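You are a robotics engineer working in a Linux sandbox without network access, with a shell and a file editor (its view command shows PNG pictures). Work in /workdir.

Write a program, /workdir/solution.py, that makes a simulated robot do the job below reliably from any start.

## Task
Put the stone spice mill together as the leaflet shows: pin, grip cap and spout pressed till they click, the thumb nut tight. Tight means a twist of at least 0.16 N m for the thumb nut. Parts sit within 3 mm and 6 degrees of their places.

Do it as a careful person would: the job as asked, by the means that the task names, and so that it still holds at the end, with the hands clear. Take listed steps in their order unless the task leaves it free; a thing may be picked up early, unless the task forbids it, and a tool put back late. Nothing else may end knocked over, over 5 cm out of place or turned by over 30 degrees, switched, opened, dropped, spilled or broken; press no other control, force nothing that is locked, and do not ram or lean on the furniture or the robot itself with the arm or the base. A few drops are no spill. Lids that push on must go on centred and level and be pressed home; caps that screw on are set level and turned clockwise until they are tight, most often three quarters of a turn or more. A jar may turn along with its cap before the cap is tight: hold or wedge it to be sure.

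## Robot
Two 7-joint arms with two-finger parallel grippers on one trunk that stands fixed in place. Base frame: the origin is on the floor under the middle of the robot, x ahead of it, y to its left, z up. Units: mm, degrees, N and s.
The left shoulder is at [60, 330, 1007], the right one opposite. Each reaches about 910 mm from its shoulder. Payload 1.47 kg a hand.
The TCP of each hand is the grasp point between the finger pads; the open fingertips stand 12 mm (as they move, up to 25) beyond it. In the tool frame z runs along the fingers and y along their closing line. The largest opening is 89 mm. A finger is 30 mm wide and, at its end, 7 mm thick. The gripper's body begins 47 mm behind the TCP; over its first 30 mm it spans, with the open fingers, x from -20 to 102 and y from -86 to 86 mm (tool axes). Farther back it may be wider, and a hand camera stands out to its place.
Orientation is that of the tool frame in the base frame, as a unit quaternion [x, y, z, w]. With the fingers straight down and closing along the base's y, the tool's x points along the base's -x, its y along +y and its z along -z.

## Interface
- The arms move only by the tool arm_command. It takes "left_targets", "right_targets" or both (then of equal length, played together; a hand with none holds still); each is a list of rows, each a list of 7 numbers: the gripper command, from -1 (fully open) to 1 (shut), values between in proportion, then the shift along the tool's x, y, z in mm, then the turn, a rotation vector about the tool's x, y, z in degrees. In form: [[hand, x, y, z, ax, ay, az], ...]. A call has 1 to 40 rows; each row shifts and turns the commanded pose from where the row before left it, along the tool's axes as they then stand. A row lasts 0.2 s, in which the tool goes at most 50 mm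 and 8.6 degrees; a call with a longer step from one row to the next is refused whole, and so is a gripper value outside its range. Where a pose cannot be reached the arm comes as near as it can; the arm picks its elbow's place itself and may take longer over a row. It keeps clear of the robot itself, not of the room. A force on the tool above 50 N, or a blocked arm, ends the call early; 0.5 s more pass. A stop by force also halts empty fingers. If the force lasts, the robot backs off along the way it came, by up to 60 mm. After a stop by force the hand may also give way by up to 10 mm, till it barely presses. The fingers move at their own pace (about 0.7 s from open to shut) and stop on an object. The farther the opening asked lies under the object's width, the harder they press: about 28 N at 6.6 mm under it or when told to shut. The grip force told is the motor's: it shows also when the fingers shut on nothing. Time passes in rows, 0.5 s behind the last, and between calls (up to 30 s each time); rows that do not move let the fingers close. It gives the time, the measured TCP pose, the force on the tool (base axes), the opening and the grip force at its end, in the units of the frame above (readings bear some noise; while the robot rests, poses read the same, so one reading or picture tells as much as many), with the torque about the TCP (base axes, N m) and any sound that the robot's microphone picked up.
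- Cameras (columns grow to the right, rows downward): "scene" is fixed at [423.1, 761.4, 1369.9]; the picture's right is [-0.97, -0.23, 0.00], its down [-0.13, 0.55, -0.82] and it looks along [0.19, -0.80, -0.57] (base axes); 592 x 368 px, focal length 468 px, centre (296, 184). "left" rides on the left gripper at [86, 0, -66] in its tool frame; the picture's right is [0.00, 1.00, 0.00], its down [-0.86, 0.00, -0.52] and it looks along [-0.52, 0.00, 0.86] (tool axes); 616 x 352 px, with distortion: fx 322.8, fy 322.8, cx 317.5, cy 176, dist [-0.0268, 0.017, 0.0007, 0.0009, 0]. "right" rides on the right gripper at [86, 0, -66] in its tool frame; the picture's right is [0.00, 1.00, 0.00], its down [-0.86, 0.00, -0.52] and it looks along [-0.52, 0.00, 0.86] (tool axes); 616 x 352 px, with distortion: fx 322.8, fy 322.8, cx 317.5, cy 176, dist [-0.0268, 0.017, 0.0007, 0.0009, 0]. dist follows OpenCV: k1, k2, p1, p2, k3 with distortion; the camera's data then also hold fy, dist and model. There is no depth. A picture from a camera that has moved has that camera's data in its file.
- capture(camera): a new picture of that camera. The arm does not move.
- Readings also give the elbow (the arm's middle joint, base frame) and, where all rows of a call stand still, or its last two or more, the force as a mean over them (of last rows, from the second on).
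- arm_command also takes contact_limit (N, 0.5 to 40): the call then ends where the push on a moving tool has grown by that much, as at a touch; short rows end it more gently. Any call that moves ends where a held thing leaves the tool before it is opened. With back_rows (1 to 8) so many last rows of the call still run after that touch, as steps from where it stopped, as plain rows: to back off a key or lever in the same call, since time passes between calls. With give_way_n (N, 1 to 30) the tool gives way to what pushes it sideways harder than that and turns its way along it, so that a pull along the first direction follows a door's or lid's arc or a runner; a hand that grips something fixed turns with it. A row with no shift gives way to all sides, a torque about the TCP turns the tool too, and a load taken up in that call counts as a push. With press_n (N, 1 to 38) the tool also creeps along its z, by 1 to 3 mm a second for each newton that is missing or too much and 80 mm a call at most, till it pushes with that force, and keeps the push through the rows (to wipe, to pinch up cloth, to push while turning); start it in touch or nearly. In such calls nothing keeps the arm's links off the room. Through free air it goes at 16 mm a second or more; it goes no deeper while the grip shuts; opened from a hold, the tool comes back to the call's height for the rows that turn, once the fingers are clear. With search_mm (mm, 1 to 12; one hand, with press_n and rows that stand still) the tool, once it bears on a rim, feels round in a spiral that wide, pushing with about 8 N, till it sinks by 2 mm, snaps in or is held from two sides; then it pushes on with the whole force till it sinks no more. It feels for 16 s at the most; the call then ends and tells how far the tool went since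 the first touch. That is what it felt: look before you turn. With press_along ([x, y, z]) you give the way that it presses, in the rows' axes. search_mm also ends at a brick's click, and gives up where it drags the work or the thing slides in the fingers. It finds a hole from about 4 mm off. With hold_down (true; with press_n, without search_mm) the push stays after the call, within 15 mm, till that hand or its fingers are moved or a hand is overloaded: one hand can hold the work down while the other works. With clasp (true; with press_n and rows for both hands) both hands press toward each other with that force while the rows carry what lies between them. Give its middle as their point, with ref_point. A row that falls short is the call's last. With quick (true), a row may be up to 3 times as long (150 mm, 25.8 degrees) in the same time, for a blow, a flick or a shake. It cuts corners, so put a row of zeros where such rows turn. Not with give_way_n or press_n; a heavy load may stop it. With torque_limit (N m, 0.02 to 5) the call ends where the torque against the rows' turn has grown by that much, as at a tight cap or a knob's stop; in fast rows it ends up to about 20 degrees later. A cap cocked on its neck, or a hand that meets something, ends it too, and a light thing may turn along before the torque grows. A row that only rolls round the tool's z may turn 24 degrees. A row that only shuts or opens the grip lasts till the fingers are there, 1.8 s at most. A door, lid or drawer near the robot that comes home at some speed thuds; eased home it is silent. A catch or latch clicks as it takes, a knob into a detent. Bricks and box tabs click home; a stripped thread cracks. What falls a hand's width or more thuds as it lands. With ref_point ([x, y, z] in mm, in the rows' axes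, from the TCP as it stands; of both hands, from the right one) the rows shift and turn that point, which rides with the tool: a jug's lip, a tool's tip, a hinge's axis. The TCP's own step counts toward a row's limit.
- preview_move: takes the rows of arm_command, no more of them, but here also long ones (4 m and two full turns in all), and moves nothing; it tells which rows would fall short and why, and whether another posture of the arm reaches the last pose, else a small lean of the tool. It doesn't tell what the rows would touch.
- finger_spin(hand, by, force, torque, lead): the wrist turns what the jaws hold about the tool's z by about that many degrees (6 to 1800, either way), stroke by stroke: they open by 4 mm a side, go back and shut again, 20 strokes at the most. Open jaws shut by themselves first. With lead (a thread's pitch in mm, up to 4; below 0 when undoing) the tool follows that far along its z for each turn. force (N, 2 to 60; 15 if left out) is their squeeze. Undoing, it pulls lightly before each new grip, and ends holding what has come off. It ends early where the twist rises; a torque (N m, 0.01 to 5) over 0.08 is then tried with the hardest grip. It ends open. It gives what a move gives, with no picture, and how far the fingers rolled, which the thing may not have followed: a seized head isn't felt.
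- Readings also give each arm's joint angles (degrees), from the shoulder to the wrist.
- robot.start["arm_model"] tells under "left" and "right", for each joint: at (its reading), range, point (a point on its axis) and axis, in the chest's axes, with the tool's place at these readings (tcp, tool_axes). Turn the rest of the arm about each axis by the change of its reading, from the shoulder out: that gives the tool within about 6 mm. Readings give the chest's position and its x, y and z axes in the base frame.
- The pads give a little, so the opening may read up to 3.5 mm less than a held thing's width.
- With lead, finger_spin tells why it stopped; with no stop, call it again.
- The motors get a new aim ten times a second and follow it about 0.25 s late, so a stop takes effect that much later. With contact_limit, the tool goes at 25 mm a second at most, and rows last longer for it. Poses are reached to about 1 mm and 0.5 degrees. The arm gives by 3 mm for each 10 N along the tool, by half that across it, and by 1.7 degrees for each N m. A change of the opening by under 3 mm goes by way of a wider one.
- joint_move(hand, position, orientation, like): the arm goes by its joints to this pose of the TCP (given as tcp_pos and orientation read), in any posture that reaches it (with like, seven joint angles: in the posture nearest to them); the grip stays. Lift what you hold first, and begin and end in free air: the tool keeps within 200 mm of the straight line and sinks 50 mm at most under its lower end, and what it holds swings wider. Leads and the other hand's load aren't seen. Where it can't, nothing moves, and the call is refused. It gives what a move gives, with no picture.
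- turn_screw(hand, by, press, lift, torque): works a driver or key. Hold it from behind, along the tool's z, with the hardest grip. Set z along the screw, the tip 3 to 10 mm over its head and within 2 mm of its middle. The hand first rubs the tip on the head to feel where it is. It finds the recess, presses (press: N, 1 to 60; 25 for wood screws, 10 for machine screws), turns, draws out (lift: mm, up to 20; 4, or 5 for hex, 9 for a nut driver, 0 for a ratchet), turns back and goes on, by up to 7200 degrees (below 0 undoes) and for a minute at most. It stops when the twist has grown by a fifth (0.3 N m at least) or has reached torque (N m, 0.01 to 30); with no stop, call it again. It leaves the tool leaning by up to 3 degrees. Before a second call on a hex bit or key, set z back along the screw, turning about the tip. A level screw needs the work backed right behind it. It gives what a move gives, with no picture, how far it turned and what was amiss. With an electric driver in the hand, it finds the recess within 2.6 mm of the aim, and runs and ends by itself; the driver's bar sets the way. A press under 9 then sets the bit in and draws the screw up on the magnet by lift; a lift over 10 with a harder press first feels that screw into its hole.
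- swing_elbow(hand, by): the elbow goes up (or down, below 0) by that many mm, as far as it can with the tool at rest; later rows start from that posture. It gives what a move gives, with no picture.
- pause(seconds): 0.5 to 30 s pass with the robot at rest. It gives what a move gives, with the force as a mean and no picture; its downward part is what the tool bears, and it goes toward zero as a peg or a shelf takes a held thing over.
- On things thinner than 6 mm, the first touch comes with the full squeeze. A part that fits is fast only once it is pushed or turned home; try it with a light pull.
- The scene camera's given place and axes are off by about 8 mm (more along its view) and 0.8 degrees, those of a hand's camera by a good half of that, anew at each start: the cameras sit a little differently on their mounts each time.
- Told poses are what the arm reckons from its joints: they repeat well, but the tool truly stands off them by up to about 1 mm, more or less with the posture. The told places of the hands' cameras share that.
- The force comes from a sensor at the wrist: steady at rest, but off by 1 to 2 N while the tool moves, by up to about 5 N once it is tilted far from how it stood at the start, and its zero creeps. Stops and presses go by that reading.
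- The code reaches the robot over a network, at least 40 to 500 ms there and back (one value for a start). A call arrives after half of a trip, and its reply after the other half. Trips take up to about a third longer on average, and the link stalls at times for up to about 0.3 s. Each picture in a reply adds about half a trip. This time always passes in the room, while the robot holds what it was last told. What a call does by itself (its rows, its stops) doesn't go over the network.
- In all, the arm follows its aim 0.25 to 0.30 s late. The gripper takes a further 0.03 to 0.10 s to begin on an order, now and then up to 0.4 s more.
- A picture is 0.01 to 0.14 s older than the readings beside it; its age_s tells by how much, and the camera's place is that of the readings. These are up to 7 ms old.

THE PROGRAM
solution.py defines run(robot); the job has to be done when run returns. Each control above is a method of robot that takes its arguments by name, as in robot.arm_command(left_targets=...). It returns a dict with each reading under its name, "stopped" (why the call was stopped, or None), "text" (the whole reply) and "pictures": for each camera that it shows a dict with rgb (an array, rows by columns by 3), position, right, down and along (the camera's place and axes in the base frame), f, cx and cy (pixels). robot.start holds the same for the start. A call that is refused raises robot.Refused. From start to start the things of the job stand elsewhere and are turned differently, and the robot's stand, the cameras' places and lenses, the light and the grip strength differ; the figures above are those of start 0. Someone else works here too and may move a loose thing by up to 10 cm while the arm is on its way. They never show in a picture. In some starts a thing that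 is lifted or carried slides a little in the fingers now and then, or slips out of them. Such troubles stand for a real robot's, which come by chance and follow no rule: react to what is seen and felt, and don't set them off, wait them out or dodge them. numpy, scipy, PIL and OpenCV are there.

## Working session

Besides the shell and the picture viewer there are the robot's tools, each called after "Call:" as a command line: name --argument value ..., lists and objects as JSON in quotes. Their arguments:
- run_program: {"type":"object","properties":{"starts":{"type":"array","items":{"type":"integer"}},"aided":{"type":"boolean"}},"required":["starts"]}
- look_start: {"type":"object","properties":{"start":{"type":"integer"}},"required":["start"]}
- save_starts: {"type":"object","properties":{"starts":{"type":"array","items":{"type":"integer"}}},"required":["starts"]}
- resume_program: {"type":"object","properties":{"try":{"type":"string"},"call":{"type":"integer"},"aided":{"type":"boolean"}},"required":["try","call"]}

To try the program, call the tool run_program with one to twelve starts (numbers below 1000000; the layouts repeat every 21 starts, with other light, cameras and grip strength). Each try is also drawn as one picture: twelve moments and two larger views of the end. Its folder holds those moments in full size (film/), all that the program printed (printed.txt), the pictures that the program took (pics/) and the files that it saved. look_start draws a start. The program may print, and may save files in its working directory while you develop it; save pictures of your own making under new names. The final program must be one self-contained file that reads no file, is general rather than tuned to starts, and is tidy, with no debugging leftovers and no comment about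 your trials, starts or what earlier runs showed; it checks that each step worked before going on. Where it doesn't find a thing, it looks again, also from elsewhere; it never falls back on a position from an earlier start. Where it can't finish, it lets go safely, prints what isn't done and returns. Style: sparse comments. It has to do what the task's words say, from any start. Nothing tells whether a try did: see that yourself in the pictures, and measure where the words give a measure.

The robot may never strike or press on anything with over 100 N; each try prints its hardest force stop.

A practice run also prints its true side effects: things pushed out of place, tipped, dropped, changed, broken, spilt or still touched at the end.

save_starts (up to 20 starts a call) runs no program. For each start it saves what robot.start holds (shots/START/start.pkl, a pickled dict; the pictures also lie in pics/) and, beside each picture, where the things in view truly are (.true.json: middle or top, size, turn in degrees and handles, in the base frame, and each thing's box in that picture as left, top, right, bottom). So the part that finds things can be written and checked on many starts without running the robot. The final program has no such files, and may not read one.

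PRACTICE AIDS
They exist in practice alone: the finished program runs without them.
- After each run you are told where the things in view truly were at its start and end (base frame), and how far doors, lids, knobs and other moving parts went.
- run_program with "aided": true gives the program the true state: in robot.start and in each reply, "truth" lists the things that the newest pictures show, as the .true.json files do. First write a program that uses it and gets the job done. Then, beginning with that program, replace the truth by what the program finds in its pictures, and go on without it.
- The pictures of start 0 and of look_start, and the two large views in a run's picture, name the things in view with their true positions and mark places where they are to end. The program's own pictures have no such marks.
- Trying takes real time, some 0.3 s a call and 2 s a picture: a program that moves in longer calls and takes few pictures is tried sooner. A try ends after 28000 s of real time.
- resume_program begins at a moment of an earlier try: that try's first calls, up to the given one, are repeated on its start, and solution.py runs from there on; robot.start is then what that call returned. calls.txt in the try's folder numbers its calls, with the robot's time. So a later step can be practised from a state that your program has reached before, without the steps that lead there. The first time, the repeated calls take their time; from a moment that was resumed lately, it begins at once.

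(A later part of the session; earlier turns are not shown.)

```bash
cd /workdir/dev; cat 24_scene.py
```

```text
def matches(views, name, at, reach, screens):
    """For each view: the thing's visible edge points, their normals, where the picture has them, and how clearly."""
    found = []
    for view in views:
        points, tangents = view.outline(SHAPES[name], at, screens)
        if len(points) > 5:
            pixels, normals = view.trace(at, points, tangents)
            found.append((view, points, normals, *view.snap(pixels, normals, reach)))
    return found


def misfit(found, at, mount=None):
    errors = [np.sum((view.project(at @ points, mount and view.tool @ mount) - pixels) * normals, 1)
              for view, points, normals, pixels, _ in found]
    return np.concatenate(errors), np.concatenate([clear * np.where(points[:, 2] == 0, 0.35, 1) for _, points, _, _, clear in found])


def refine(views, name, at, spreads, screens=(), pivot=None):
    for reach in (3, 2, 1.5):
        found = matches(views, name, at, reach, screens)
        if found:
            at = moved(at, solve(lambda change: misfit(found, moved(at, change, pivot)), spreads), pivot)
    return at


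def judge(views, name, at, screens=(), wary=False):
    """How surely the pictures show the thing there (0 to 1), and the share of it that they can show.

    Where it is wary, the thing has to show in two views, and to stand out from the things that are known.
    """
    total = weight = best = 0
    for view, points, normals, pixels, clear in matches(views, name, at, 2, screens):
        error = np.sum((view.project(at @ points) - pixels) * normals, 1)
        edges = np.mean(np.minimum(2 * clear, 1) * np.exp(-(error / 1.1) ** 2)) / CRISPNESS.get(name, 1)
        share = min(1, len(points) / min(300, len(SHAPES[name].edges(at.inverse @ view.eye.p)[0])))
        body = view.cover([at @ b for b in SHAPES[name].bodies])
        free = ~view.taken(screens)
        inner, outer = swell(body, -1) & ~view.fingers, swell(body, 5) & ~swell(body, 2) & ~view.fingers & (free | wary)
        novel = (inner & free).sum() / (inner.sum() + 1)
        if novel > 0.3:
            inner &= free
        tone = view.tone(name)
        colour = min(1, tone[inner].sum() / (inner.sum() + 1) / FILLS.get(name, 0.7)) * (1 - tone[outer].sum() / (outer.sum() + 5))
        total += share ** 2 * edges * colour * (1 - 0.3 * wary * (1 - novel))
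        weight, best = weight + share ** 2, max(best, share)
    return total / max(weight + 0.05, wary * min(len(views), 2)), best


def scan(view, name, at, reach, screens=(), tone=None):
    """The best fit of the thing shifted level by up to the reach in pixels: its score and its frame."""
    shape = SHAPES[name]
    points, tangents = view.outline(shape, at, screens) if tone is None else shape.edges(at.inverse @ view.eye.p)
    if len(points) < 8:
        return 0, at
    every = len(points) // 90 + 1
    score = view.slide(*view.trace(at, points[::every], tangents[::every]), reach)
    if tone is not None:
        bodies = [view.project(at @ body) for body in shape.bodies]
        low, high = np.floor(np.vstack(bodies).min(0)).astype(int) - 6, np.ceil(np.vstack(bodies).max(0)).astype(int) + 7
        if (high - low).max() > 700:
            return 0, at
        mask = np.zeros((high - low)[::-1], np.uint8)
        for body in bodies:
            cv2.fillConvexPoly(mask, cv2.convexHull(np.round(body - low).astype(np.int32)), 1)
        area = window(tone, low - reach, high + reach)
        inner, outer = (cv2.matchTemplate(area, (m / m.sum()).astype(np.float32), cv2.TM_CCORR)
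                        for m in (mask, swell(mask, 5) & ~swell(mask, 2)))
        score = (np.maximum(score, 0) + 0.1) * np.minimum(1, inner / FILLS.get(name, 0.7)) * (1 - outer)
    shift = np.array(np.unravel_index(score.argmax(), score.shape))[::-1] - reach
    middle = np.mean(at @ points, 0)
    return score.max(), at + (view.ground(view.project(middle) + shift, middle[2]) - middle)


def apron(view, at):
    """Whether the picture shows the mill's plate (1) or the table (-1) where the plate reaches out under the spout."""
    pixels = view.project(at @ APRON)
    return np.mean((view.sample(view.tone("plate"), pixels) - view.sample(view.tone("table"), pixels)) * view.within(pixels))


def twist(views, name, at, screens):
    """The thing turned about its axis to fit what tells its ends apart."""
    def score(frame):
        total = 0
        for view in views:
            points, tangents = view.outline(SHAPES[name], frame, screens)
            telling = points[:, 2] > (30 if name == "stone" else 0)
            if telling.any():
                total += (view.slide(*view.trace(frame, points[telling], tangents[telling]), 1).max() - 0.15) * telling.sum()
        return total

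    if name == "stone":
        at, _ = max((fit_stone(view, at, 3, 90, screens) for view in views), key=itemgetter(1))
    return max((at, at @ Frame(R=spin(180))), key=score)


def settle(views, name, at, screens):
    """Fits of a thing that leans on something, near a rough one, each with how sure it is."""
    shape, fits = SHAPES[name], []
    view = max(views, key=lambda view: judge([view], name, at, screens, True)[0])
    tips = [np.eye(3)] + [turn(tilt * spin(a)[0]) for tilt in (16, 32, 48) for a in range(0, 360, 30)]
    turns = [tip @ at.R @ turn(side) for tip in tips for side in ((0, 0, 0), UPSIDE_DOWN)[:2 - (name in FLIPPABLE)]]
    rough = [scan(view, name, Frame(at @ shape.middle - R @ shape.middle, R), 12, tone=view.tone(name)) for R in turns]
    for _, guess in sorted(rough, key=lambda fit: -fit[0])[:8]:
        outlines = [(other, other.outline(shape, guess, screens)) for other in views if other is not view]
        ray = unit(view.eye.p - guess @ shape.middle)
        guess = max((guess + far * ray for far in range(-24, 25, 2)), key=lambda frame: sum(
            other.slide(*other.trace(frame, points[::3], tangents[::3]), 1).max() for other, (points, tangents) in outlines if len(points)))
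        guess = refine(views, name, guess, [3] * 6, screens, Frame(guess @ shape.middle))
        fits.append((judge(views, name, guess, screens, True)[0], guess))
    return fits


def thread_end(views, at):
    """A lying pin, shifted and turned end for end so that its shank is smooth and its thread mottled."""
    heights, roughness = np.arange(-30, 106.5), 0
    for view in views:
        points = at @ [[0, 0, z] for z in heights] + np.arange(-2.5, 2.6)[:, None, None] * unit(np.cross(at.R[:, 2], UP))
        shade = np.log(view.sample(view.rgb, view.project(points)) + 25)
        steps = np.linalg.norm(np.gradient(shade, axis=1), axis=-1).mean(0)
        roughness = roughness + np.minimum(steps, 0.2) * view.clear(points[2])
    fits = []
    for profile, end in ((roughness, at), (roughness[::-1], at @ Frame([0, 0, 76], turn(UPSIDE_DOWN)))):
        for shift in range(-20, 21):
            part = profile[shift + 28:]
            score = part[1:4].mean() + part[63:66].mean() + 2 * part[66:78].mean() - 4 * part[6:61].mean()
            fits.append((score, end @ Frame([0, 0, shift])))
    return max(fits, key=first)[1]


def plumb(view, name, at, heights, screens):
    """The thing moved up or down to where it fits the picture best, and how sure that is."""
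    _, height = max((scan(view, name, at + h * UP, 1, screens)[0] - abs(h) / 300, h) for h in heights)
    found = refine([view], name, at + height * UP, [0.1, 0.1, 2, 0, 0, name in KEYED], screens)
    return found, judge([view], name, found, screens)[0]


def fit_stone(view, at, within, swing, screens):
    """The stone's frame from the dark keyhole in its speckled top, and how sure that is."""
    points, normals = keyhole()
    screens = [*screens, (SHAPES["stone"], at)]
    shown = view.clear(at @ (points + 2 * normals + 1.1 * UP), screens) & view.clear(at @ (points - 2 * normals + 3 * UP), screens)
    if shown.sum() < 20:
        return at, 0
    points, normals, shade = points[shown], normals[shown], np.log(view.rgb.sum(-1) + 40)
    best, spans = np.zeros(3), np.array([within, within, swing])
    for step, gap in ((1.5, 1.8), (0.6, 1), (0.25, 0.7), (0.1, 0.6)):
        steps = step * np.array([1, 1, 2])
        grid = best + steps * list(product(*(range(-n, n + 1) for n in np.ceil(spans / steps).astype(int))))
        turns, shifts = np.array([spin(-angle) for angle in grid[:, 2]]), (grid * LEVEL)[:, None]
        soft = cv2.GaussianBlur(shade, (0, 0), 0.6 * gap * view.focal[0] / np.linalg.norm(view.eye.p - at.p))
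        outer, inner = (view.sample(soft, view.project(at @ ((points + side * normals) @ turns + shifts))) for side in (gap, -gap))
        score = np.clip(outer - inner, -0.5, 0.5).mean(1)
        best, spans = grid[score.argmax()], 1.2 * steps
    return at @ Frame(best * LEVEL, spin(best[2])), 1.6 * score.max()


def seeds_of(mask, cell):
    """Pixels spread over a mask, one for each of its patches that is about a cell wide."""
    v, u = np.nonzero(swell(swell(mask, -1), 1))
    pixels, seeds = np.c_[u, v].astype(float), []
    while len(pixels):
        middle = pixels[0]
        for _ in range(2):
            middle = pixels[np.abs(pixels - middle).max(1) <= cell].mean(0)
        near = np.abs(pixels - middle).max(1) <= cell
        if near.sum() > 12:
            seeds.append(middle)
        near[0] = True
        pixels = pixels[~near]
    return seeds


def postures(name, fallen):
    """The ways in which a part can come to rest."""
    if not fallen:
        return [spin(yaw) for yaw in range(0, 1 if name == "stone" else KEYED.get(name, 1), 10)]
    return [spin(yaw) @ turn(tip) for tip, period in FALLS.get(name, ()) for yaw in range(0, period, 12)]


def posed(name, R, middle, floor):
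    shape = SHAPES[name]
    return Frame([*(middle - R @ shape.middle)[:2], floor - (shape.points @ R[2]).min() * (R[2, 2] < 0.999)], R)


def distinct(name, fits):
    """The surest fit for each place, the surest first."""
    kept, middle = [], SHAPES[name].middle
    for sure, at in sorted(fits, key=lambda fit: -fit[0]):
        if all(np.linalg.norm((at @ middle - other @ middle)[:2]) > 20 for _, other in kept):
            kept.append((sure, at))
    return kept


class Scene(World):
    """Finds the things in the pictures of the hands' cameras."""

    def screens(self, *skip):
        return [(SHAPES[name], at) for name, at in self.things.items() if name not in skip]

    def spreads(self, name, at, height=0):
        return [3, 3, height, 0, 0, 3 if name in KEYED or at.tilt > 6 else 0]

    def track(self, view, name, at, within=8, swing=0, height=0):
        """The thing's frame as the picture shows it near the expected one, and how sure that is."""
        screens = self.screens(name)
        if name == "stone":
            return fit_stone(view, at, within, swing, screens)
        reach = int(within * view.focal[0] / np.linalg.norm(at @ SHAPES[name].middle - view.eye.p)) + 1
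        tries = [moved(at, [0, 0, 0, 0, 0, angle]) for angle in np.arange(-swing, swing + 1, 3)]
        _, found = max((scan(view, name, guess, reach, screens) for guess in tries), key=first)
        found = refine([view], name, found, self.spreads(name, at, height), screens)
        return found, judge([view], name, found, screens)[0]

    def support(self, name, place_at):
        """The highest top under a thing, and whose it is; place_at gives the thing's place at a height."""
        return max(((solid[6], other) for other in self.things if other not in (name, "leaflet") for solid in self.solids_of(other)
                    if outside(place_at(solid[6])[None], solid)[0] < 0), default=(self.table_z, None))

    def candidates(self, views, name, turns, screens, floor=None, near=None, wary=False):
        """Places where the thing may be, the surest first: free on a floor, or else on top of other things."""
        shape, rough = SHAPES[name], []
        size = np.linalg.norm(shape.high - shape.low) / 2
        for view in views:
            tone = view.tone(name) * ~swell(view.taken(screens), 1) if floor else view.tone(name)
            cell = int(np.clip(0.8 * size * view.focal[0] / (view.eye.p[2] - self.table_z), 14, 70))
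            for seed in seeds_of(tone > 0.5, cell):
                level = floor or self.support(name, lambda z: view.ground(seed, z + shape.middle[2]))[0]
                middle = view.ground(seed, level + shape.middle[2])
                if near is not None and np.linalg.norm((middle - near)[:2]) > size + 50:
                    continue
                if np.linalg.norm(middle - view.eye.p) < (750 if floor else 450) and (self.corners is None or self.inset(middle) > -15):
                    rough.append(max((scan(view, name, posed(name, R, middle, level), cell + 4, tone=tone) for R in turns), key=first))
        fits = []
        for score, at in sorted(rough, key=lambda fit: -fit[0])[:10 if floor else 25]:
            if score > 0.08 and not any(np.linalg.norm(at.p - other.p) < 3 and np.allclose(at.R, other.R, atol=0.15) for _, other in fits):
                at = refine(views, name, at, self.spreads(name, at), screens)
                fits.append((judge(views, name, at, screens, wary)[0], at))
        return sorted(fits, key=lambda fit: -fit[0])

    def overlaps(self, name, at):
        """Whether a thing in that frame would be partly inside another, or inside the table."""
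        shape = SHAPES[name]
        points = at @ (shape.middle + 0.7 * (shape.points - shape.middle))
        sunk = (at @ shape.points)[:, 2].min() < self.table_z - 4
        return sunk or not self.near_seat(name, at, 6) and any(
            other.inside(place.inverse @ points).mean() > 0.06 for other, place in self.screens(name))

    def near_seat(self, name, at, within):
        seat = name in SEATS and self.seat(name)
        return bool(seat) and at.tilt < 6 and np.linalg.norm(at.p - seat.p) < within

    def locate(self, views, name, fallen=False, near=None):
        """Where a loose thing may be, and how sure that is; one that has fallen can be anywhere, any way up."""
        screens, fits = self.screens(name), []
        homes = [self.things["rest"] @ Frame(ON_REST[name])] if name in ON_REST and "rest" in self.things else []
        if not fallen:
            fits += [(0.5, home) for home in homes]
        elif name in SEATS and (seat := self.seat(name)) and np.linalg.norm((seat.p - self.last_seen.get(name, 0))[:2]) < 50:
            homes.append(seat)
        for home, view in product(homes, views):
            at = refine(views, name, self.track(view, name, home)[0], self.spreads(name, home), screens)
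            if np.linalg.norm(home.p - at.p) < 6:
                sure, lined = judge(views, name, at, screens)[0], np.median([scan(other, name, at, 1, screens)[0] for other in views])
                fits.append((min(1.2 * sure, 2 * lined) if fallen else 0.4 + sure, at))
        turns = postures(name, False) + postures(name, True) * fallen
        for floor in (self.table_z, None)[:1 + fallen]:
            if max((sure for sure, at in fits if not self.overlaps(name, at)), default=0) < 0.5:
                fits += self.candidates(views, name, turns, screens, floor, near, fallen)
        if near is not None and name in SEATS and name != "stone" and max(map(first, fits), default=0) < 0.62:
            fits += [(sure - 0.06, at) for _, rough in distinct(name, fits)[:3] for sure, at in settle(views, name, rough, screens)]
        return distinct(name, [(sure, at) for sure, at in fits if not self.overlaps(name, at)])

    def note(self, views, name, at):
        """Enters a thing that was found, the plainest way up that it can be described."""
        if name in FLIPPABLE and at.tilt > 90:
            at = at @ Frame([0, 0, SHAPES[name].high[2]], turn(UPSIDE_DOWN))
        if at.tilt < 6:
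            at = Frame(at.p, spin(at.yaw))
            if KEYED.get(name) == 360:
                at = twist(views, name, at, self.screens(name))
        elif name == "pin":
            at = thread_end(views, at)
        self.put(name, at)
        self.carriers[name] = self.support(name, lambda z: at.p)[1] if at.tilt < 6 and at.p[2] > self.table_z + 3 else None

    def find(self, views, name, least=0.28):
        for sure, at in self.locate(views, name)[:1]:
            LOG("find", name, round(sure, 2), at.p.round(1), POSE(name, at))
            if sure > least:
                self.note(views, name, at)

    def find_mill(self, views):
        """The mill's frame and how sure that is; until the table is known, at any height."""
        known, best, screens = "base" in self.things, (0, None), self.screens("base", *self.riders("base"))
        for rise, view in product([0] if known else [0, -15, 15, -30, 30, -45, 45, -60, 60], views):
            for _, at in self.candidates([view], "tray", [np.eye(3)], screens, self.table_z + rise)[:1]:
                at = refine([view], "tray", at, [3, 3, 0 if known else 8, 0, 0, 0], screens)
                turned = [scan(view, "base", Frame(at.p, spin(yaw)), 2) for yaw in range(0, 360, 3)]
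                _, at = max(turned, key=lambda fit: fit[0] + 0.3 * np.mean([apron(other, fit[1]) for other in views]))
                at = refine(views, "base", at, [2, 2, 0 if known else 3, 0, 0, 2], screens)
                best = max(best, (judge(views, "base", at, screens)[0], at), key=first)
            if best[0] > 0.45:
                break
        return best

    def find_table(self, views):
        """The table's corners: the rectangle round all that has its colour and hangs together with the mill."""
        centre, offsets = self.things["base"].p, np.arange(-700, 701, 4.0)
        grid = np.stack(np.meshgrid(centre[0] + offsets, centre[1] + offsets, self.table_z), -1)[:, :, 0]
        votes = np.zeros(grid.shape[:2])
        for view in views:
            pixels = view.project(grid)
            votes += view.sample(view.tone("table"), pixels) * view.within(pixels)
        near = np.linalg.norm(grid - centre, axis=-1) < 170
        _, labels = cv2.connectedComponents((swell(swell(votes > 0.7, -2), 2) | near).astype(np.uint8))
        mine = (labels == labels[near][0]) & (votes > 0.7)
        self.corners = cv2.boxPoints(cv2.minAreaRect(grid[mine][:, :2].astype(np.float32))).astype(float)

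    def find_leaflet(self, views):
        """The leaflet leans at a far edge of the table: its frame, from where its paper meets the table's colour."""
        rim = np.array([(x, 0, 0, 0, -1, 0) for x in range(-200, 201, 20)]
                       + [(210 * side, y, 0, side, 0, 0) for y in range(10, 160, 20) for side in (1, -1)], float)
        offsets = np.array(list(product(range(-150, 151, 6), range(-330, -60, 6), [1.5])))
        best = -np.inf, None
        for middle, back, _ in self.sides():
            if back @ unit(self.corners.mean(0)) < 0.4:
                continue
            for angle in (-4, 0, 4):
                edge = Frame([*middle, self.table_z], spin(np.degrees(np.arctan2(back[1], back[0])) - 90 + angle))
                places, R, score = edge @ offsets, edge.R @ turn([60, 0, 0]), 0
                for view, side in product(views, (1, -1)):
                    pixels = view.project(places[:, None] + (rim[:, :3] + 5 * side * rim[:, 3:]) @ R.T)
                    score = score + side * (view.sample(view.tone("table"), pixels) * view.within(pixels)).sum(1)
                best = max(best, (score.max(), Frame(places[score.argmax()], R)), key=first)
        return best[0] / len(rim), refine(views, "leaflet", best[1], [3, 3, 0, 0, 0, 1], self.screens())


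def finger_edges(view):
    lines = FINGER_LINES if view.width > 20 else FINGER_LINES[:3]
    points = np.vstack([stations(np.array(a), np.array(b), 1.2) for a, b in lines]) + [0, view.width / 2, fingertip(view.width)]
    tangents = np.vstack([np.tile(unit(np.subtract(b, a)), (len(stations(np.array(a), np.array(b), 1.2)), 1)) for a, b in lines])
    points, tangents = (np.vstack([half, half * [1, -1, 1]]) for half in (points, tangents))
    pixels, normals = view.trace(view.tool, points, tangents)
    shown = view.within(pixels)
    return points[shown], pixels[shown], normals[shown]


def calibrate(hand, finger_views, mill_views=(), mill=None):
    """Fits the camera's mount to the fingers' outlines, and also to the mill once that is found."""
    if mill is None:
        fits = []
        for depth in np.arange(-27, 27.1, 1.5):
            hand.mount = MOUNT @ Frame([0, 0, depth])
            score = sum(view.slide(*finger_edges(view)[1:], 45) for view in finger_views)
            fits.append((score.max(), depth, *np.unravel_index(score.argmax(), score.shape)))
        _, depth, row, column = max(fits)
        scale = ((MOUNT.inverse @ [8, 0, 15])[2] - depth) / finger_views[0].focal[0]
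        hand.mount = MOUNT @ Frame([(45 - column) * scale, (45 - row) * scale, depth])
    for reach in (5, 3, 2, 2) if mill is None else (4, 3, 2, 2):
        found = matches(mill_views, "base", mill, reach, ())
        fingers = [(view, points, normals, *view.snap(pixels, normals, reach))
                   for view in finger_views for points, pixels, normals in [finger_edges(view)]]

        def residuals(change):
            mount = hand.mount @ Frame(change[:3], turn(change[3:6]))
            parts = [misfit([match], match[0].tool, mount) for match in fingers]
            if found:
                errors, weights = misfit(found, moved(mill, change[6:]), mount)
                parts.append((errors, 0.3 * weights))
            return [np.concatenate(column) for column in zip(*parts)]

        change = solve(residuals, [9, 9, 9, 0.3, 0.3, 0.3] + ([3, 3, 3, 0, 0, 2] if found else [0] * 6))
        hand.mount = hand.mount @ Frame(change[:3], turn(change[3:6]))
        mill = mill and moved(mill, change[6:])
    return mill


def table_tint(views, table_z):
    """The table's colour in this camera: the bluest that covers much of the ground ahead."""
    grid = np.stack(np.meshgrid(np.arange(400, 950, 6.0), np.arange(-350, 350, 6.0), table_z), -1).reshape(-1, 3)
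    tints = []
    for view in views:
        pixels = view.project(grid)
        u, v = pixels[view.within(pixels)].astype(int).T
        tints.append(view.tint[v, u][view.rgb[v, u, 1] > 60])
    tints = np.vstack(tints)
    warmth = tints.sum(1)
    return np.median(tints[warmth < np.percentile(warmth, 4) + 0.16], 0)
```

```bash
cd /workdir/dev; cat 20_sight.py 22_shapes.py
```

```text
class Shape:
    """A solid of turned profiles (x, y, [(r, z), ...]) and boxes, less the cuts."""

    def __init__(self, *pieces, cuts=(), step=1.5):
        self.pieces = [(piece, self.raster(piece, -1), True) for piece in pieces]
        self.pieces += [(piece, self.raster(piece, 1), False) for piece in cuts]
        points, tangents, bodies, self.walls = [], [], [], []
        for piece, _, solid in self.pieces:
            if len(piece) == 3:
                x, y, profile = piece
                for r, z in profile:
                    a = np.linspace(0, 2 * np.pi, int(np.clip(2 * np.pi * r / step, 16, 140)) if r else 0, endpoint=False)
                    points.append(np.c_[x + r * np.cos(a), y + r * np.sin(a), np.full(len(a), z)])
                    tangents.append(np.c_[-np.sin(a), np.cos(a), 0 * a])
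                bodies.append(np.vstack(points[-len(profile):]))
                self.walls += [(x, y, *a, *b) for a, b in zip(profile, profile[1:])
                               if solid and a[0] and b[1] - a[1] > max(2.5, 2 * abs(b[0] - a[0]))]
                continue
            corners = np.array(list(product(*zip(piece[0::2], piece[1::2]))), float)
            bodies.append(np.vstack([stations(a, b, 20) for a, b in combinations(corners, 2)] + [corners]))
            for a, b in combinations(corners, 2):
                if np.count_nonzero(a != b) == 1:
                    along = stations(a, b, step)
                    points.append(along)
                    tangents.append(np.tile(unit(b - a), (len(along), 1)))
        points, tangents = np.vstack(points), np.vstack(tangents)
        around = np.array(list(product((-1, 1), repeat=3))) * 0.75
        filled = self.inside(points[:, None] + around).sum(1)
        crease = (filled > 0) & (filled < 8) & (filled != 4) | (filled == 0) & self.inside(points[:, None] + 2 * around).any(1)
        self.points, self.tangents, self.step = points[crease], tangents[crease], step
        self.low, self.high = self.points.min(0), self.points.max(0)
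        self.middle = (self.low + self.high) / 2
        self.bodies = [body for body, (_, _, solid) in zip(bodies, self.pieces) if solid]

    @staticmethod
    def raster(piece, grow):
        if len(piece) != 3:
            return np.reshape(piece, (3, 2)) + 0.2 * grow * np.array([-1, 1])
        outline = np.round((np.array(piece[2]) + [0, 5]) * 8).astype(np.int32)
        grid = cv2.fillPoly(np.zeros(outline.max(0)[::-1] + 8, np.uint8), [outline], 1)
        return (cv2.dilate if grow > 0 else cv2.erode)(grid, np.ones((5, 5), np.uint8)) > 0

    def inside(self, points):
        x, y, z = np.moveaxis(points, -1, 0)
        result = np.zeros(x.shape, bool)
        for piece, grid, solid in self.pieces:
            if len(piece) == 3:
                r = np.minimum(np.hypot(x - piece[0], y - piece[1]) * 8 + 0.5, grid.shape[1] - 1)
                hit = grid[np.clip(z * 8 + 40.5, 0, len(grid) - 1).astype(int), r.astype(int)]
            else:
                hit = ((points > grid[:, 0]) & (points < grid[:, 1])).all(-1)
            result = result | hit if solid else result & ~hit
        return result

    def hides(self, points, eye):
        rays = unit(eye - points) + 1e-9
        bounds = (np.array([self.low, self.high])[:, None] - points) / rays
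        enter, leave = np.maximum(bounds.min(0).max(1), 0.7), bounds.max(0).min(1)
        hidden = leave > enter
        if hidden.any():
            enter, leave = enter[hidden], leave[hidden]
            count = int(np.clip((leave - enter).max() / 1.2, 4, 90))
            t = enter[:, None] + (leave - enter)[:, None] * np.linspace(0, 1, count) ** 1.3
            hidden[hidden] = self.inside(points[hidden, None] + t[..., None] * rays[hidden, None]).any(1)
        return hidden

    def edges(self, eye):
        """The creases and outlines that show from the eye: points and their directions."""
        points, tangents = [self.points], [self.tangents]
        for x, y, r0, z0, r1, z1 in self.walls:
            away = np.hypot(eye[0] - x, eye[1] - y)
            radius = r0 + (r1 - r0) * (eye[2] - z0) / (z1 - z0)
            if away > 1.2 * abs(radius):
                for side in (1, -1):
                    a = np.arctan2(eye[1] - y, eye[0] - x) + side * np.arccos(radius / away)
                    ends = np.array([[x + r * np.cos(a), y + r * np.sin(a), z] for r, z in ((r0, z0), (r1, z1))])
                    points.append(stations(*ends, self.step))
                    tangents.append(np.tile(unit(ends[1] - ends[0]), (len(points[-1]), 1)))
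        points, tangents = np.vstack(points), np.vstack(tangents)
        shown = ~self.hides(points, eye)
        return points[shown], tangents[shown]


def stations(a, b, step):
    count = int(np.clip(np.linalg.norm(b - a) / step, 2, 50))
    return a + (b - a) * (np.arange(count)[:, None] + 0.5) / count


def tube(inner, outer, top, foot=0, x=0, y=0):
    return x, y, [(inner, foot), (outer, foot), (outer, top), (inner, top)]


@lru_cache(maxsize=None)
def finger_shape(width):
    boxes = [(x0, x1, y0, y1, z0, z1) for x0, x1, y0, y1, z0, z1, *_ in hand_boxes(width)[:4]]
    boxes = [(x0 - 1, x1 + 1, *sorted((side * (y0 - 0.8), side * (y1 + 1.5))), z0, z1 + 0.5)
             for x0, x1, y0, y1, z0, z1 in boxes for side in (1, -1)]
    return Shape(*boxes, step=10)


class View:
    """A picture of a hand's camera, with the pose that the hand had."""

    def __init__(self, picture, hand):
        self.hand, self.tool, self.width = hand, hand.tool, hand.width
        self.screens = [(finger_shape(round(self.width)), self.tool)]
        self.focal = np.array([picture["f"], picture.get("fy", picture["f"])], float)
        self.centre = np.array([picture["cx"], picture["cy"]], float)
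        self.dist = np.array(picture.get("dist", np.zeros(5)), float)
        self.rgb = np.ascontiguousarray(picture["rgb"][..., :3], np.float32)
        self.size, self.tones, self.last_taken = np.array(self.rgb.shape[1::-1]), {}, (None, None)

    @property
    def eye(self):
        return self.tool @ self.hand.mount

    def bend(self, flat):
        k1, k2, p1, p2, k3 = self.dist
        x, y = flat[..., 0], flat[..., 1]
        rr = np.minimum(x * x + y * y, 3)
        gain = 1 + rr * (k1 + rr * (k2 + rr * k3)) + 2 * p1 * y + 2 * p2 * x
        return np.stack([x * gain + p2 * rr, y * gain + p1 * rr], -1)

    def project(self, points, eye=None):
        seen = (eye or self.eye).inverse @ points
        return self.bend(seen[..., :2] / np.maximum(seen[..., 2:], 1)) * self.focal + self.centre

    def ground(self, pixels, z):
        """Where the rays of these pixels meet a level plane."""
        flat = target = (np.asarray(pixels, float) - self.centre) / self.focal
        for _ in range(4):
            flat = flat + target - self.bend(flat)
        eye = self.eye
        rays = np.concatenate([flat, np.ones_like(flat[..., :1])], -1) @ eye.R.T
        return eye.p + rays * (z - eye.p[2]) / np.minimum(rays[..., 2:], -0.05)

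    def within(self, pixels, margin=3):
        return ((pixels > margin) & (pixels < self.size - 1 - margin)).all(-1)

    def sample(self, image, pixels):
        flat = pixels.astype(np.float32).reshape(len(pixels), -1, 2)
        values = cv2.remap(image, flat, None, cv2.INTER_LINEAR, borderMode=cv2.BORDER_REPLICATE)
        return values.reshape(pixels.shape[:-1] + image.shape[2:])

    def clear(self, points, screens=()):
        shown = self.within(self.project(points))
        for shape, at in [*self.screens, *screens]:
            back = at.inverse
            shown[shown] = ~shape.hides(back @ points[shown], back @ self.eye.p)
        return shown

    def trace(self, at, points, tangents):
        """Pixels of edge points, and the unit normals of the edges there."""
        pixels = self.project(at @ points)
        along = unit(self.project(at @ (points + 0.3 * tangents)) - pixels + 1e-9)
        return pixels, along[:, ::-1] * [1, -1]

    def outline(self, shape, at, screens=()):
        points, tangents = shape.edges(at.inverse @ self.eye.p)
        steep = np.abs(np.sum(tangents * unit(at.inverse @ self.eye.p - points), 1))
        shown = self.clear(at @ points, screens) & (steep < 0.97)
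        return points[shown], tangents[shown]

    def snap(self, pixels, normals, reach):
        """The nearest strong colour step across each edge point, and how clear it is (0 to 1)."""
        offsets = np.arange(-reach - 1.5, reach + 1.6, 0.5)
        across = pixels[:, None] + offsets[:, None] * normals[:, None]
        beside = normals[:, None, ::-1] * [1, -1]
        colours = sum(self.sample(self.rgb, across + k * beside) for k in (-1.2, 0, 1.2)) / 3
        step = np.linalg.norm(colours[:, 4:] - colours[:, :-4], axis=-1)
        offsets, mid = offsets[3:-3], step[:, 1:-1]
        peaks = (mid >= step[:, :-2]) & (mid > step[:, 2:])
        best = (peaks * mid * np.exp(-(offsets / (reach + 0.5)) ** 2)).argmax(1)
        rows = np.arange(len(best))
        a, b, c = (step[rows, best + k] for k in range(3))
        found = offsets[best] + 0.25 * np.clip((a - c) / np.minimum(a - 2 * b + c, -1e-6), -1, 1)
        contrast = b / (colours[rows, best + 3].mean(-1) + 25)
        return pixels + found[:, None] * normals, peaks[rows, best] * np.clip(contrast / 0.3 - 0.2, 0, 1)

    @cached_property
    def grain(self):
        """Per pixel, how sharp an edge is there, as a vector at twice its normal's angle."""
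        soft = np.log(cv2.GaussianBlur(self.rgb, (0, 0), 0.7) + 25)
        gx, gy = (cv2.Sobel(soft, cv2.CV_32F, *d, scale=1 / 8) for d in ((1, 0), (0, 1)))
        xx, yy, xy = (gx * gx).sum(-1), (gy * gy).sum(-1), (gx * gy).sum(-1)
        level = 0.4 * (xx + yy) + cv2.GaussianBlur(xx + yy, (0, 0), 2) + 0.035 ** 2
        return np.dstack([xx - yy, 2 * xy]) / level[..., None]

    def slide(self, pixels, normals, reach):
        """How well the edges lie on the picture's for each shift up to the reach, in pixels."""
        span, total = 2 * reach + 1, np.zeros((2 * reach + 1,) * 2, np.float32)
        corners = np.round(pixels).astype(int) - reach
        low = corners.min(0)
        along, across = np.moveaxis(window(self.grain, low, corners.max(0) + span), -1, 0).copy()
        for (u, v), (x, y) in zip(corners - low, normals.tolist()):
            total += (x * x - y * y) * along[v:v + span, u:u + span] + 2 * x * y * across[v:v + span, u:u + span]
        return total / len(pixels)

    def tone(self, name):
        """Per pixel, how much the colour is that of the named thing (0 to 1)."""
        low, high, dull, vivid = key = TONES[name]
        if key not in self.tones:
            red, green = np.moveaxis(self.tint - self.hand.table_tint, -1, 0)
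            hue, chroma = np.degrees(np.arctan2(green, red)), np.hypot(red, green)
            fit = np.minimum(np.minimum(hue - low, high - hue) / 5, np.minimum(chroma - dull, vivid - chroma) / 0.06)
            glint = (key == BRASS) * (self.rgb.min(-1) > 190) * (red + green > 0.12)
            self.tones[key] = (np.clip(np.maximum(fit + 0.5, glint), 0, 1) * ~self.fingers).astype(np.float32)
        return self.tones[key]

    @cached_property
    def tint(self):
        return -np.diff(np.log(cv2.GaussianBlur(self.rgb, (0, 0), 0.8) + 8), axis=-1)

    @cached_property
    def fingers(self):
        boxes = [np.array(list(product(*zip(b[0:6:2], b[1:6:2])))) for b in hand_boxes(self.width)[:4]]
        return self.cover([self.tool @ (box * [1, side, 1]) for box in boxes for side in (1, -1)], 2)

    def taken(self, screens):
        """The pixels that these placed shapes take up."""
        key = tuple(screens)
        if self.last_taken[0] != key:
            self.last_taken = key, self.cover([at @ body for shape, at in screens for body in shape.bodies])
        return self.last_taken[1]

    def cover(self, bodies, grow=0):
        """The pixels that these convex bodies, each a set of points, take up."""
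        mask, back = np.zeros(self.size[::-1], np.uint8), self.eye.inverse
        for points in bodies:
            points = points[(back @ points)[:, 2] > 15]
            if len(points) > 2:
                cv2.fillConvexPoly(mask, cv2.convexHull(np.round(8 * self.project(points)).astype(np.int32)), 1, shift=3)
        return swell(mask, grow)


def window(image, low, high):
    """A part of an image, filled with zeros beyond its border."""
    part = np.zeros((*(high - low)[::-1], *image.shape[2:]), np.float32)
    a, b = np.maximum(low, 0), np.minimum(high, image.shape[1::-1])
    if (b > a).all():
        part[a[1] - low[1]:b[1] - low[1], a[0] - low[0]:b[0] - low[0]] = image[a[1]:b[1], a[0]:b[0]]
    return part


def swell(mask, by):
    disc = cv2.getStructuringElement(cv2.MORPH_ELLIPSE, (2 * abs(by) + 1,) * 2)
    return (cv2.dilate if by > 0 else cv2.erode)(mask.astype(np.uint8), disc) > 0


def moved(at, change, pivot=None):
    pivot = pivot or Frame(at.p)
    return pivot @ Frame(change[:3], turn(change[3:])) @ pivot.inverse @ at


def solve(residuals, spreads):
    """The change that best explains the residuals (pixels); spreads tell how far each value may stray."""
    spreads = np.array(spreads, float)
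    free, change = np.flatnonzero(spreads), np.zeros(len(spreads))
    base, weights = residuals(change)
    slopes = np.stack([(residuals(0.01 * np.eye(len(change))[k])[0] - base) / 0.01 for k in free], 1)
    for scale in (2, 1, 0.6, 0.5):
        trust = weights / (1 + ((base + slopes @ change[free]) / scale) ** 2) ** 2 / 2
        normal = slopes.T @ (slopes * trust[:, None]) + np.diag(spreads[free] ** -2)
        change[free] = -np.linalg.solve(normal, slopes.T @ (base * trust))
    return change


TRAY = [(0, 0, [(0, 80), (85.8, 80), (85.8, 100), (82.6, 100), (82.6, 82), (0, 82)]),
        (0, 0, [(5.4, 82), (61.8, 82), (61.8, 101.6), (59.5, 103.6), (5.4, 103.6)])]
SHAPES = {
    "tray": Shape(*TRAY, step=5),
    "base": Shape(*TRAY, (-89.7, 159.6, -89.6, 89.6, 0, 16.5), tube(0, 60, 80, 16.5), tube(27.2, 30.4, 22.5, 16.5, 118),
                  tube(0, 2.2, 91, 82, 75.7, 9), tube(0, 2.2, 91, 82, 75.7, -9),
                  cuts=[(79.5, 90, -21, 21, 82, 110)], step=3),
    "leaflet": Shape((-210, 210, 0, 305, -2, 0), step=8),
    "rest": Shape((-95, 95, -20, 20, 0, 6), (-95, -55, -20, 20, 0, 26), (-11, 1, -20, 20, 0, 13), (54, 66, -20, 20, 0, 13),
                  cuts=[tube(0, 5.5, 26, 5, -75)], step=3),
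    "pin": Shape((0, 0, [(0, 0), (5, 0), (5, 62), (4, 62), (4, 75.5), (0, 76)])),
    "spacer": Shape(tube(5.9, 9.7, 15.7)),
    "stone": Shape((0, 0, [(19.9, 0), (59.8, 0), (59.8, 24), (58, 26.4), (19.9, 26.4)]), tube(0, 3.9, 96.5, 26, 0, -45),
                   cuts=[(-31.5, 31.5, -7.8, 7.8, 16, 30)], step=2),
    "bar": Shape((-29.9, 29.9, -7.2, 7.2, 0, 19.8), cuts=[tube(0, 5.5, 19.8)]),
    "steel": Shape(tube(6.2, 12.9, 3.7)),
    "nut": Shape((0, 0, [(4, 0), (9, 0), (9, 6.5), (13.4, 6.5), (13.4, 16.8), (0, 19), (0, 12), (4, 12)])),
    "leather": Shape(tube(4.8, 12.9, 4.7)),
    "grip": Shape((0, 0, [(5.6, 0), (10, 0), (10.9, 2), (10.9, 53), (10, 55), (5.6, 55)])),
    "cap": Shape((0, 0, [(4.3, 0), (10.8, 0), (10.9, 13.5), (6, 18.7), (0, 18.7), (0, 12), (4.3, 12)])),
    "cup": Shape((0, 0, [(0, 0), (25.7, 0), (25.9, 35.8), (23.8, 35.8), (23.8, 2.8), (0, 2.8)]), step=2),
    "sieve": Shape((0, 0, [(0, 0), (23, 0), (23, 6.6), (27.8, 6.6), (27.8, 20.7), (25.1, 20.7), (25.1, 8.8), (19.5, 8.8),
                           (19.5, 3.2), (0, 3.2)]), step=2),
    "spout": Shape((-24.5, 24.5, -19, 19, 0, 2.7), (-24.5, 24.5, 15.7, 19, 0, 18), (-24.5, 24.5, -19, -15.7, 0, 18),
                   cuts=[tube(0, 3.2, 2.7, 0, -15.7, 9), tube(0, 3.2, 2.7, 0, -15.7, -9)]),
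}

# Colours as they differ from the table's: ranges of hue and of chroma.
BRASS, WOOD, GREY = (59, 120, 0.25, 9), (45, 59, 0.36, 9), (10, 70, 0.12, 0.37)
TONES = {
    "tray": BRASS, "base": BRASS, "leaflet": GREY, "rest": WOOD, "pin": GREY, "spacer": BRASS, "stone": GREY, "bar": WOOD,
    "steel": GREY, "nut": BRASS, "leather": (13, 32, 0.5, 9), "grip": WOOD, "cap": (-15, 17, 0.5, 9), "cup": GREY,
    "sieve": BRASS, "spout": BRASS, "plate": (27, 41, 0.42, 9), "table": (-999, 999, -1, 0.11),
}
FILLS = {"tray": 0.35, "base": 0.15, "leaflet": 0.5, "pin": 0.4, "spacer": 0.5, "steel": 0.45, "leather": 0.6, "cup": 0.45, "sieve": 0.5}
CRISPNESS = {"stone": 0.65}
APRON = np.array([(x, y, 16.5) for x in range(98, 156, 8) for y in range(-82, 83, 8) if np.hypot(x - 118, y) > 36])

# How a dropped part can lie: the turn that tips it, and the angle after which it looks the same.
ON_SIDE, UPSIDE_DOWN = (0, 90, 0), (180, 0, 0)
FLIPPABLE = ("spacer", "bar", "steel", "leather", "grip")
FALLS = {
    "pin": [(ON_SIDE, 360)], "spacer": [(ON_SIDE, 180)], "grip": [(ON_SIDE, 180)], "bar": [((90, 0, 0), 180)],
    "spout": [(tip, 360) for tip in ((90, 0, 0), (-90, 0, 0), ON_SIDE, (0, -90, 0), UPSIDE_DOWN)],
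    **{name: [(ON_SIDE, 360), (UPSIDE_DOWN, 1)] for name in ("nut", "cap", "cup", "sieve")},
}


def keyhole(radius=19.8, half_width=7.55, half_length=30.75, height=25.9):
    """The outline of the stone's eye and slot: points, and normals that point into the stone."""
    gap = np.arcsin(half_width / radius) + 0.06
    half = [(radius * np.cos(a), radius * np.sin(a), np.cos(a), np.sin(a)) for a in np.linspace(gap, np.pi - gap, 22)]
    half += [(side * x, half_width, 0, 1) for side in (1, -1) for x in np.arange(19.5, half_length - 0.5, 0.7)]
    half += [(half_length, y, 1, 0) for y in np.arange(1 - half_width, half_width - 0.5, 1.2)]
    both = np.vstack([half, np.negative(half)])
    return np.insert(both[:, :2], 2, height, 1), np.insert(both[:, 2:], 2, 0, 1)


# Straight stretches of a finger's outline, from its pad's face and its tip.
FINGER_LINES = [
    ((15.6, 2, -1.4), (15.6, 6, -1.4)), ((15.76, 6.95, -5), (15.76, 6.95, -14)), ((7.7, 13.92, -10), (7.7, 13.92, -24)),
    ((-10, 0, -0.6), (10, 0, -0.6)), ((-14.8, 0.06, -5), (-14.8, 0.06, -22)),
]
MOUNT = Frame([86, 0, -66], turn([0, -31.1, 0]) @ spin(90))
```

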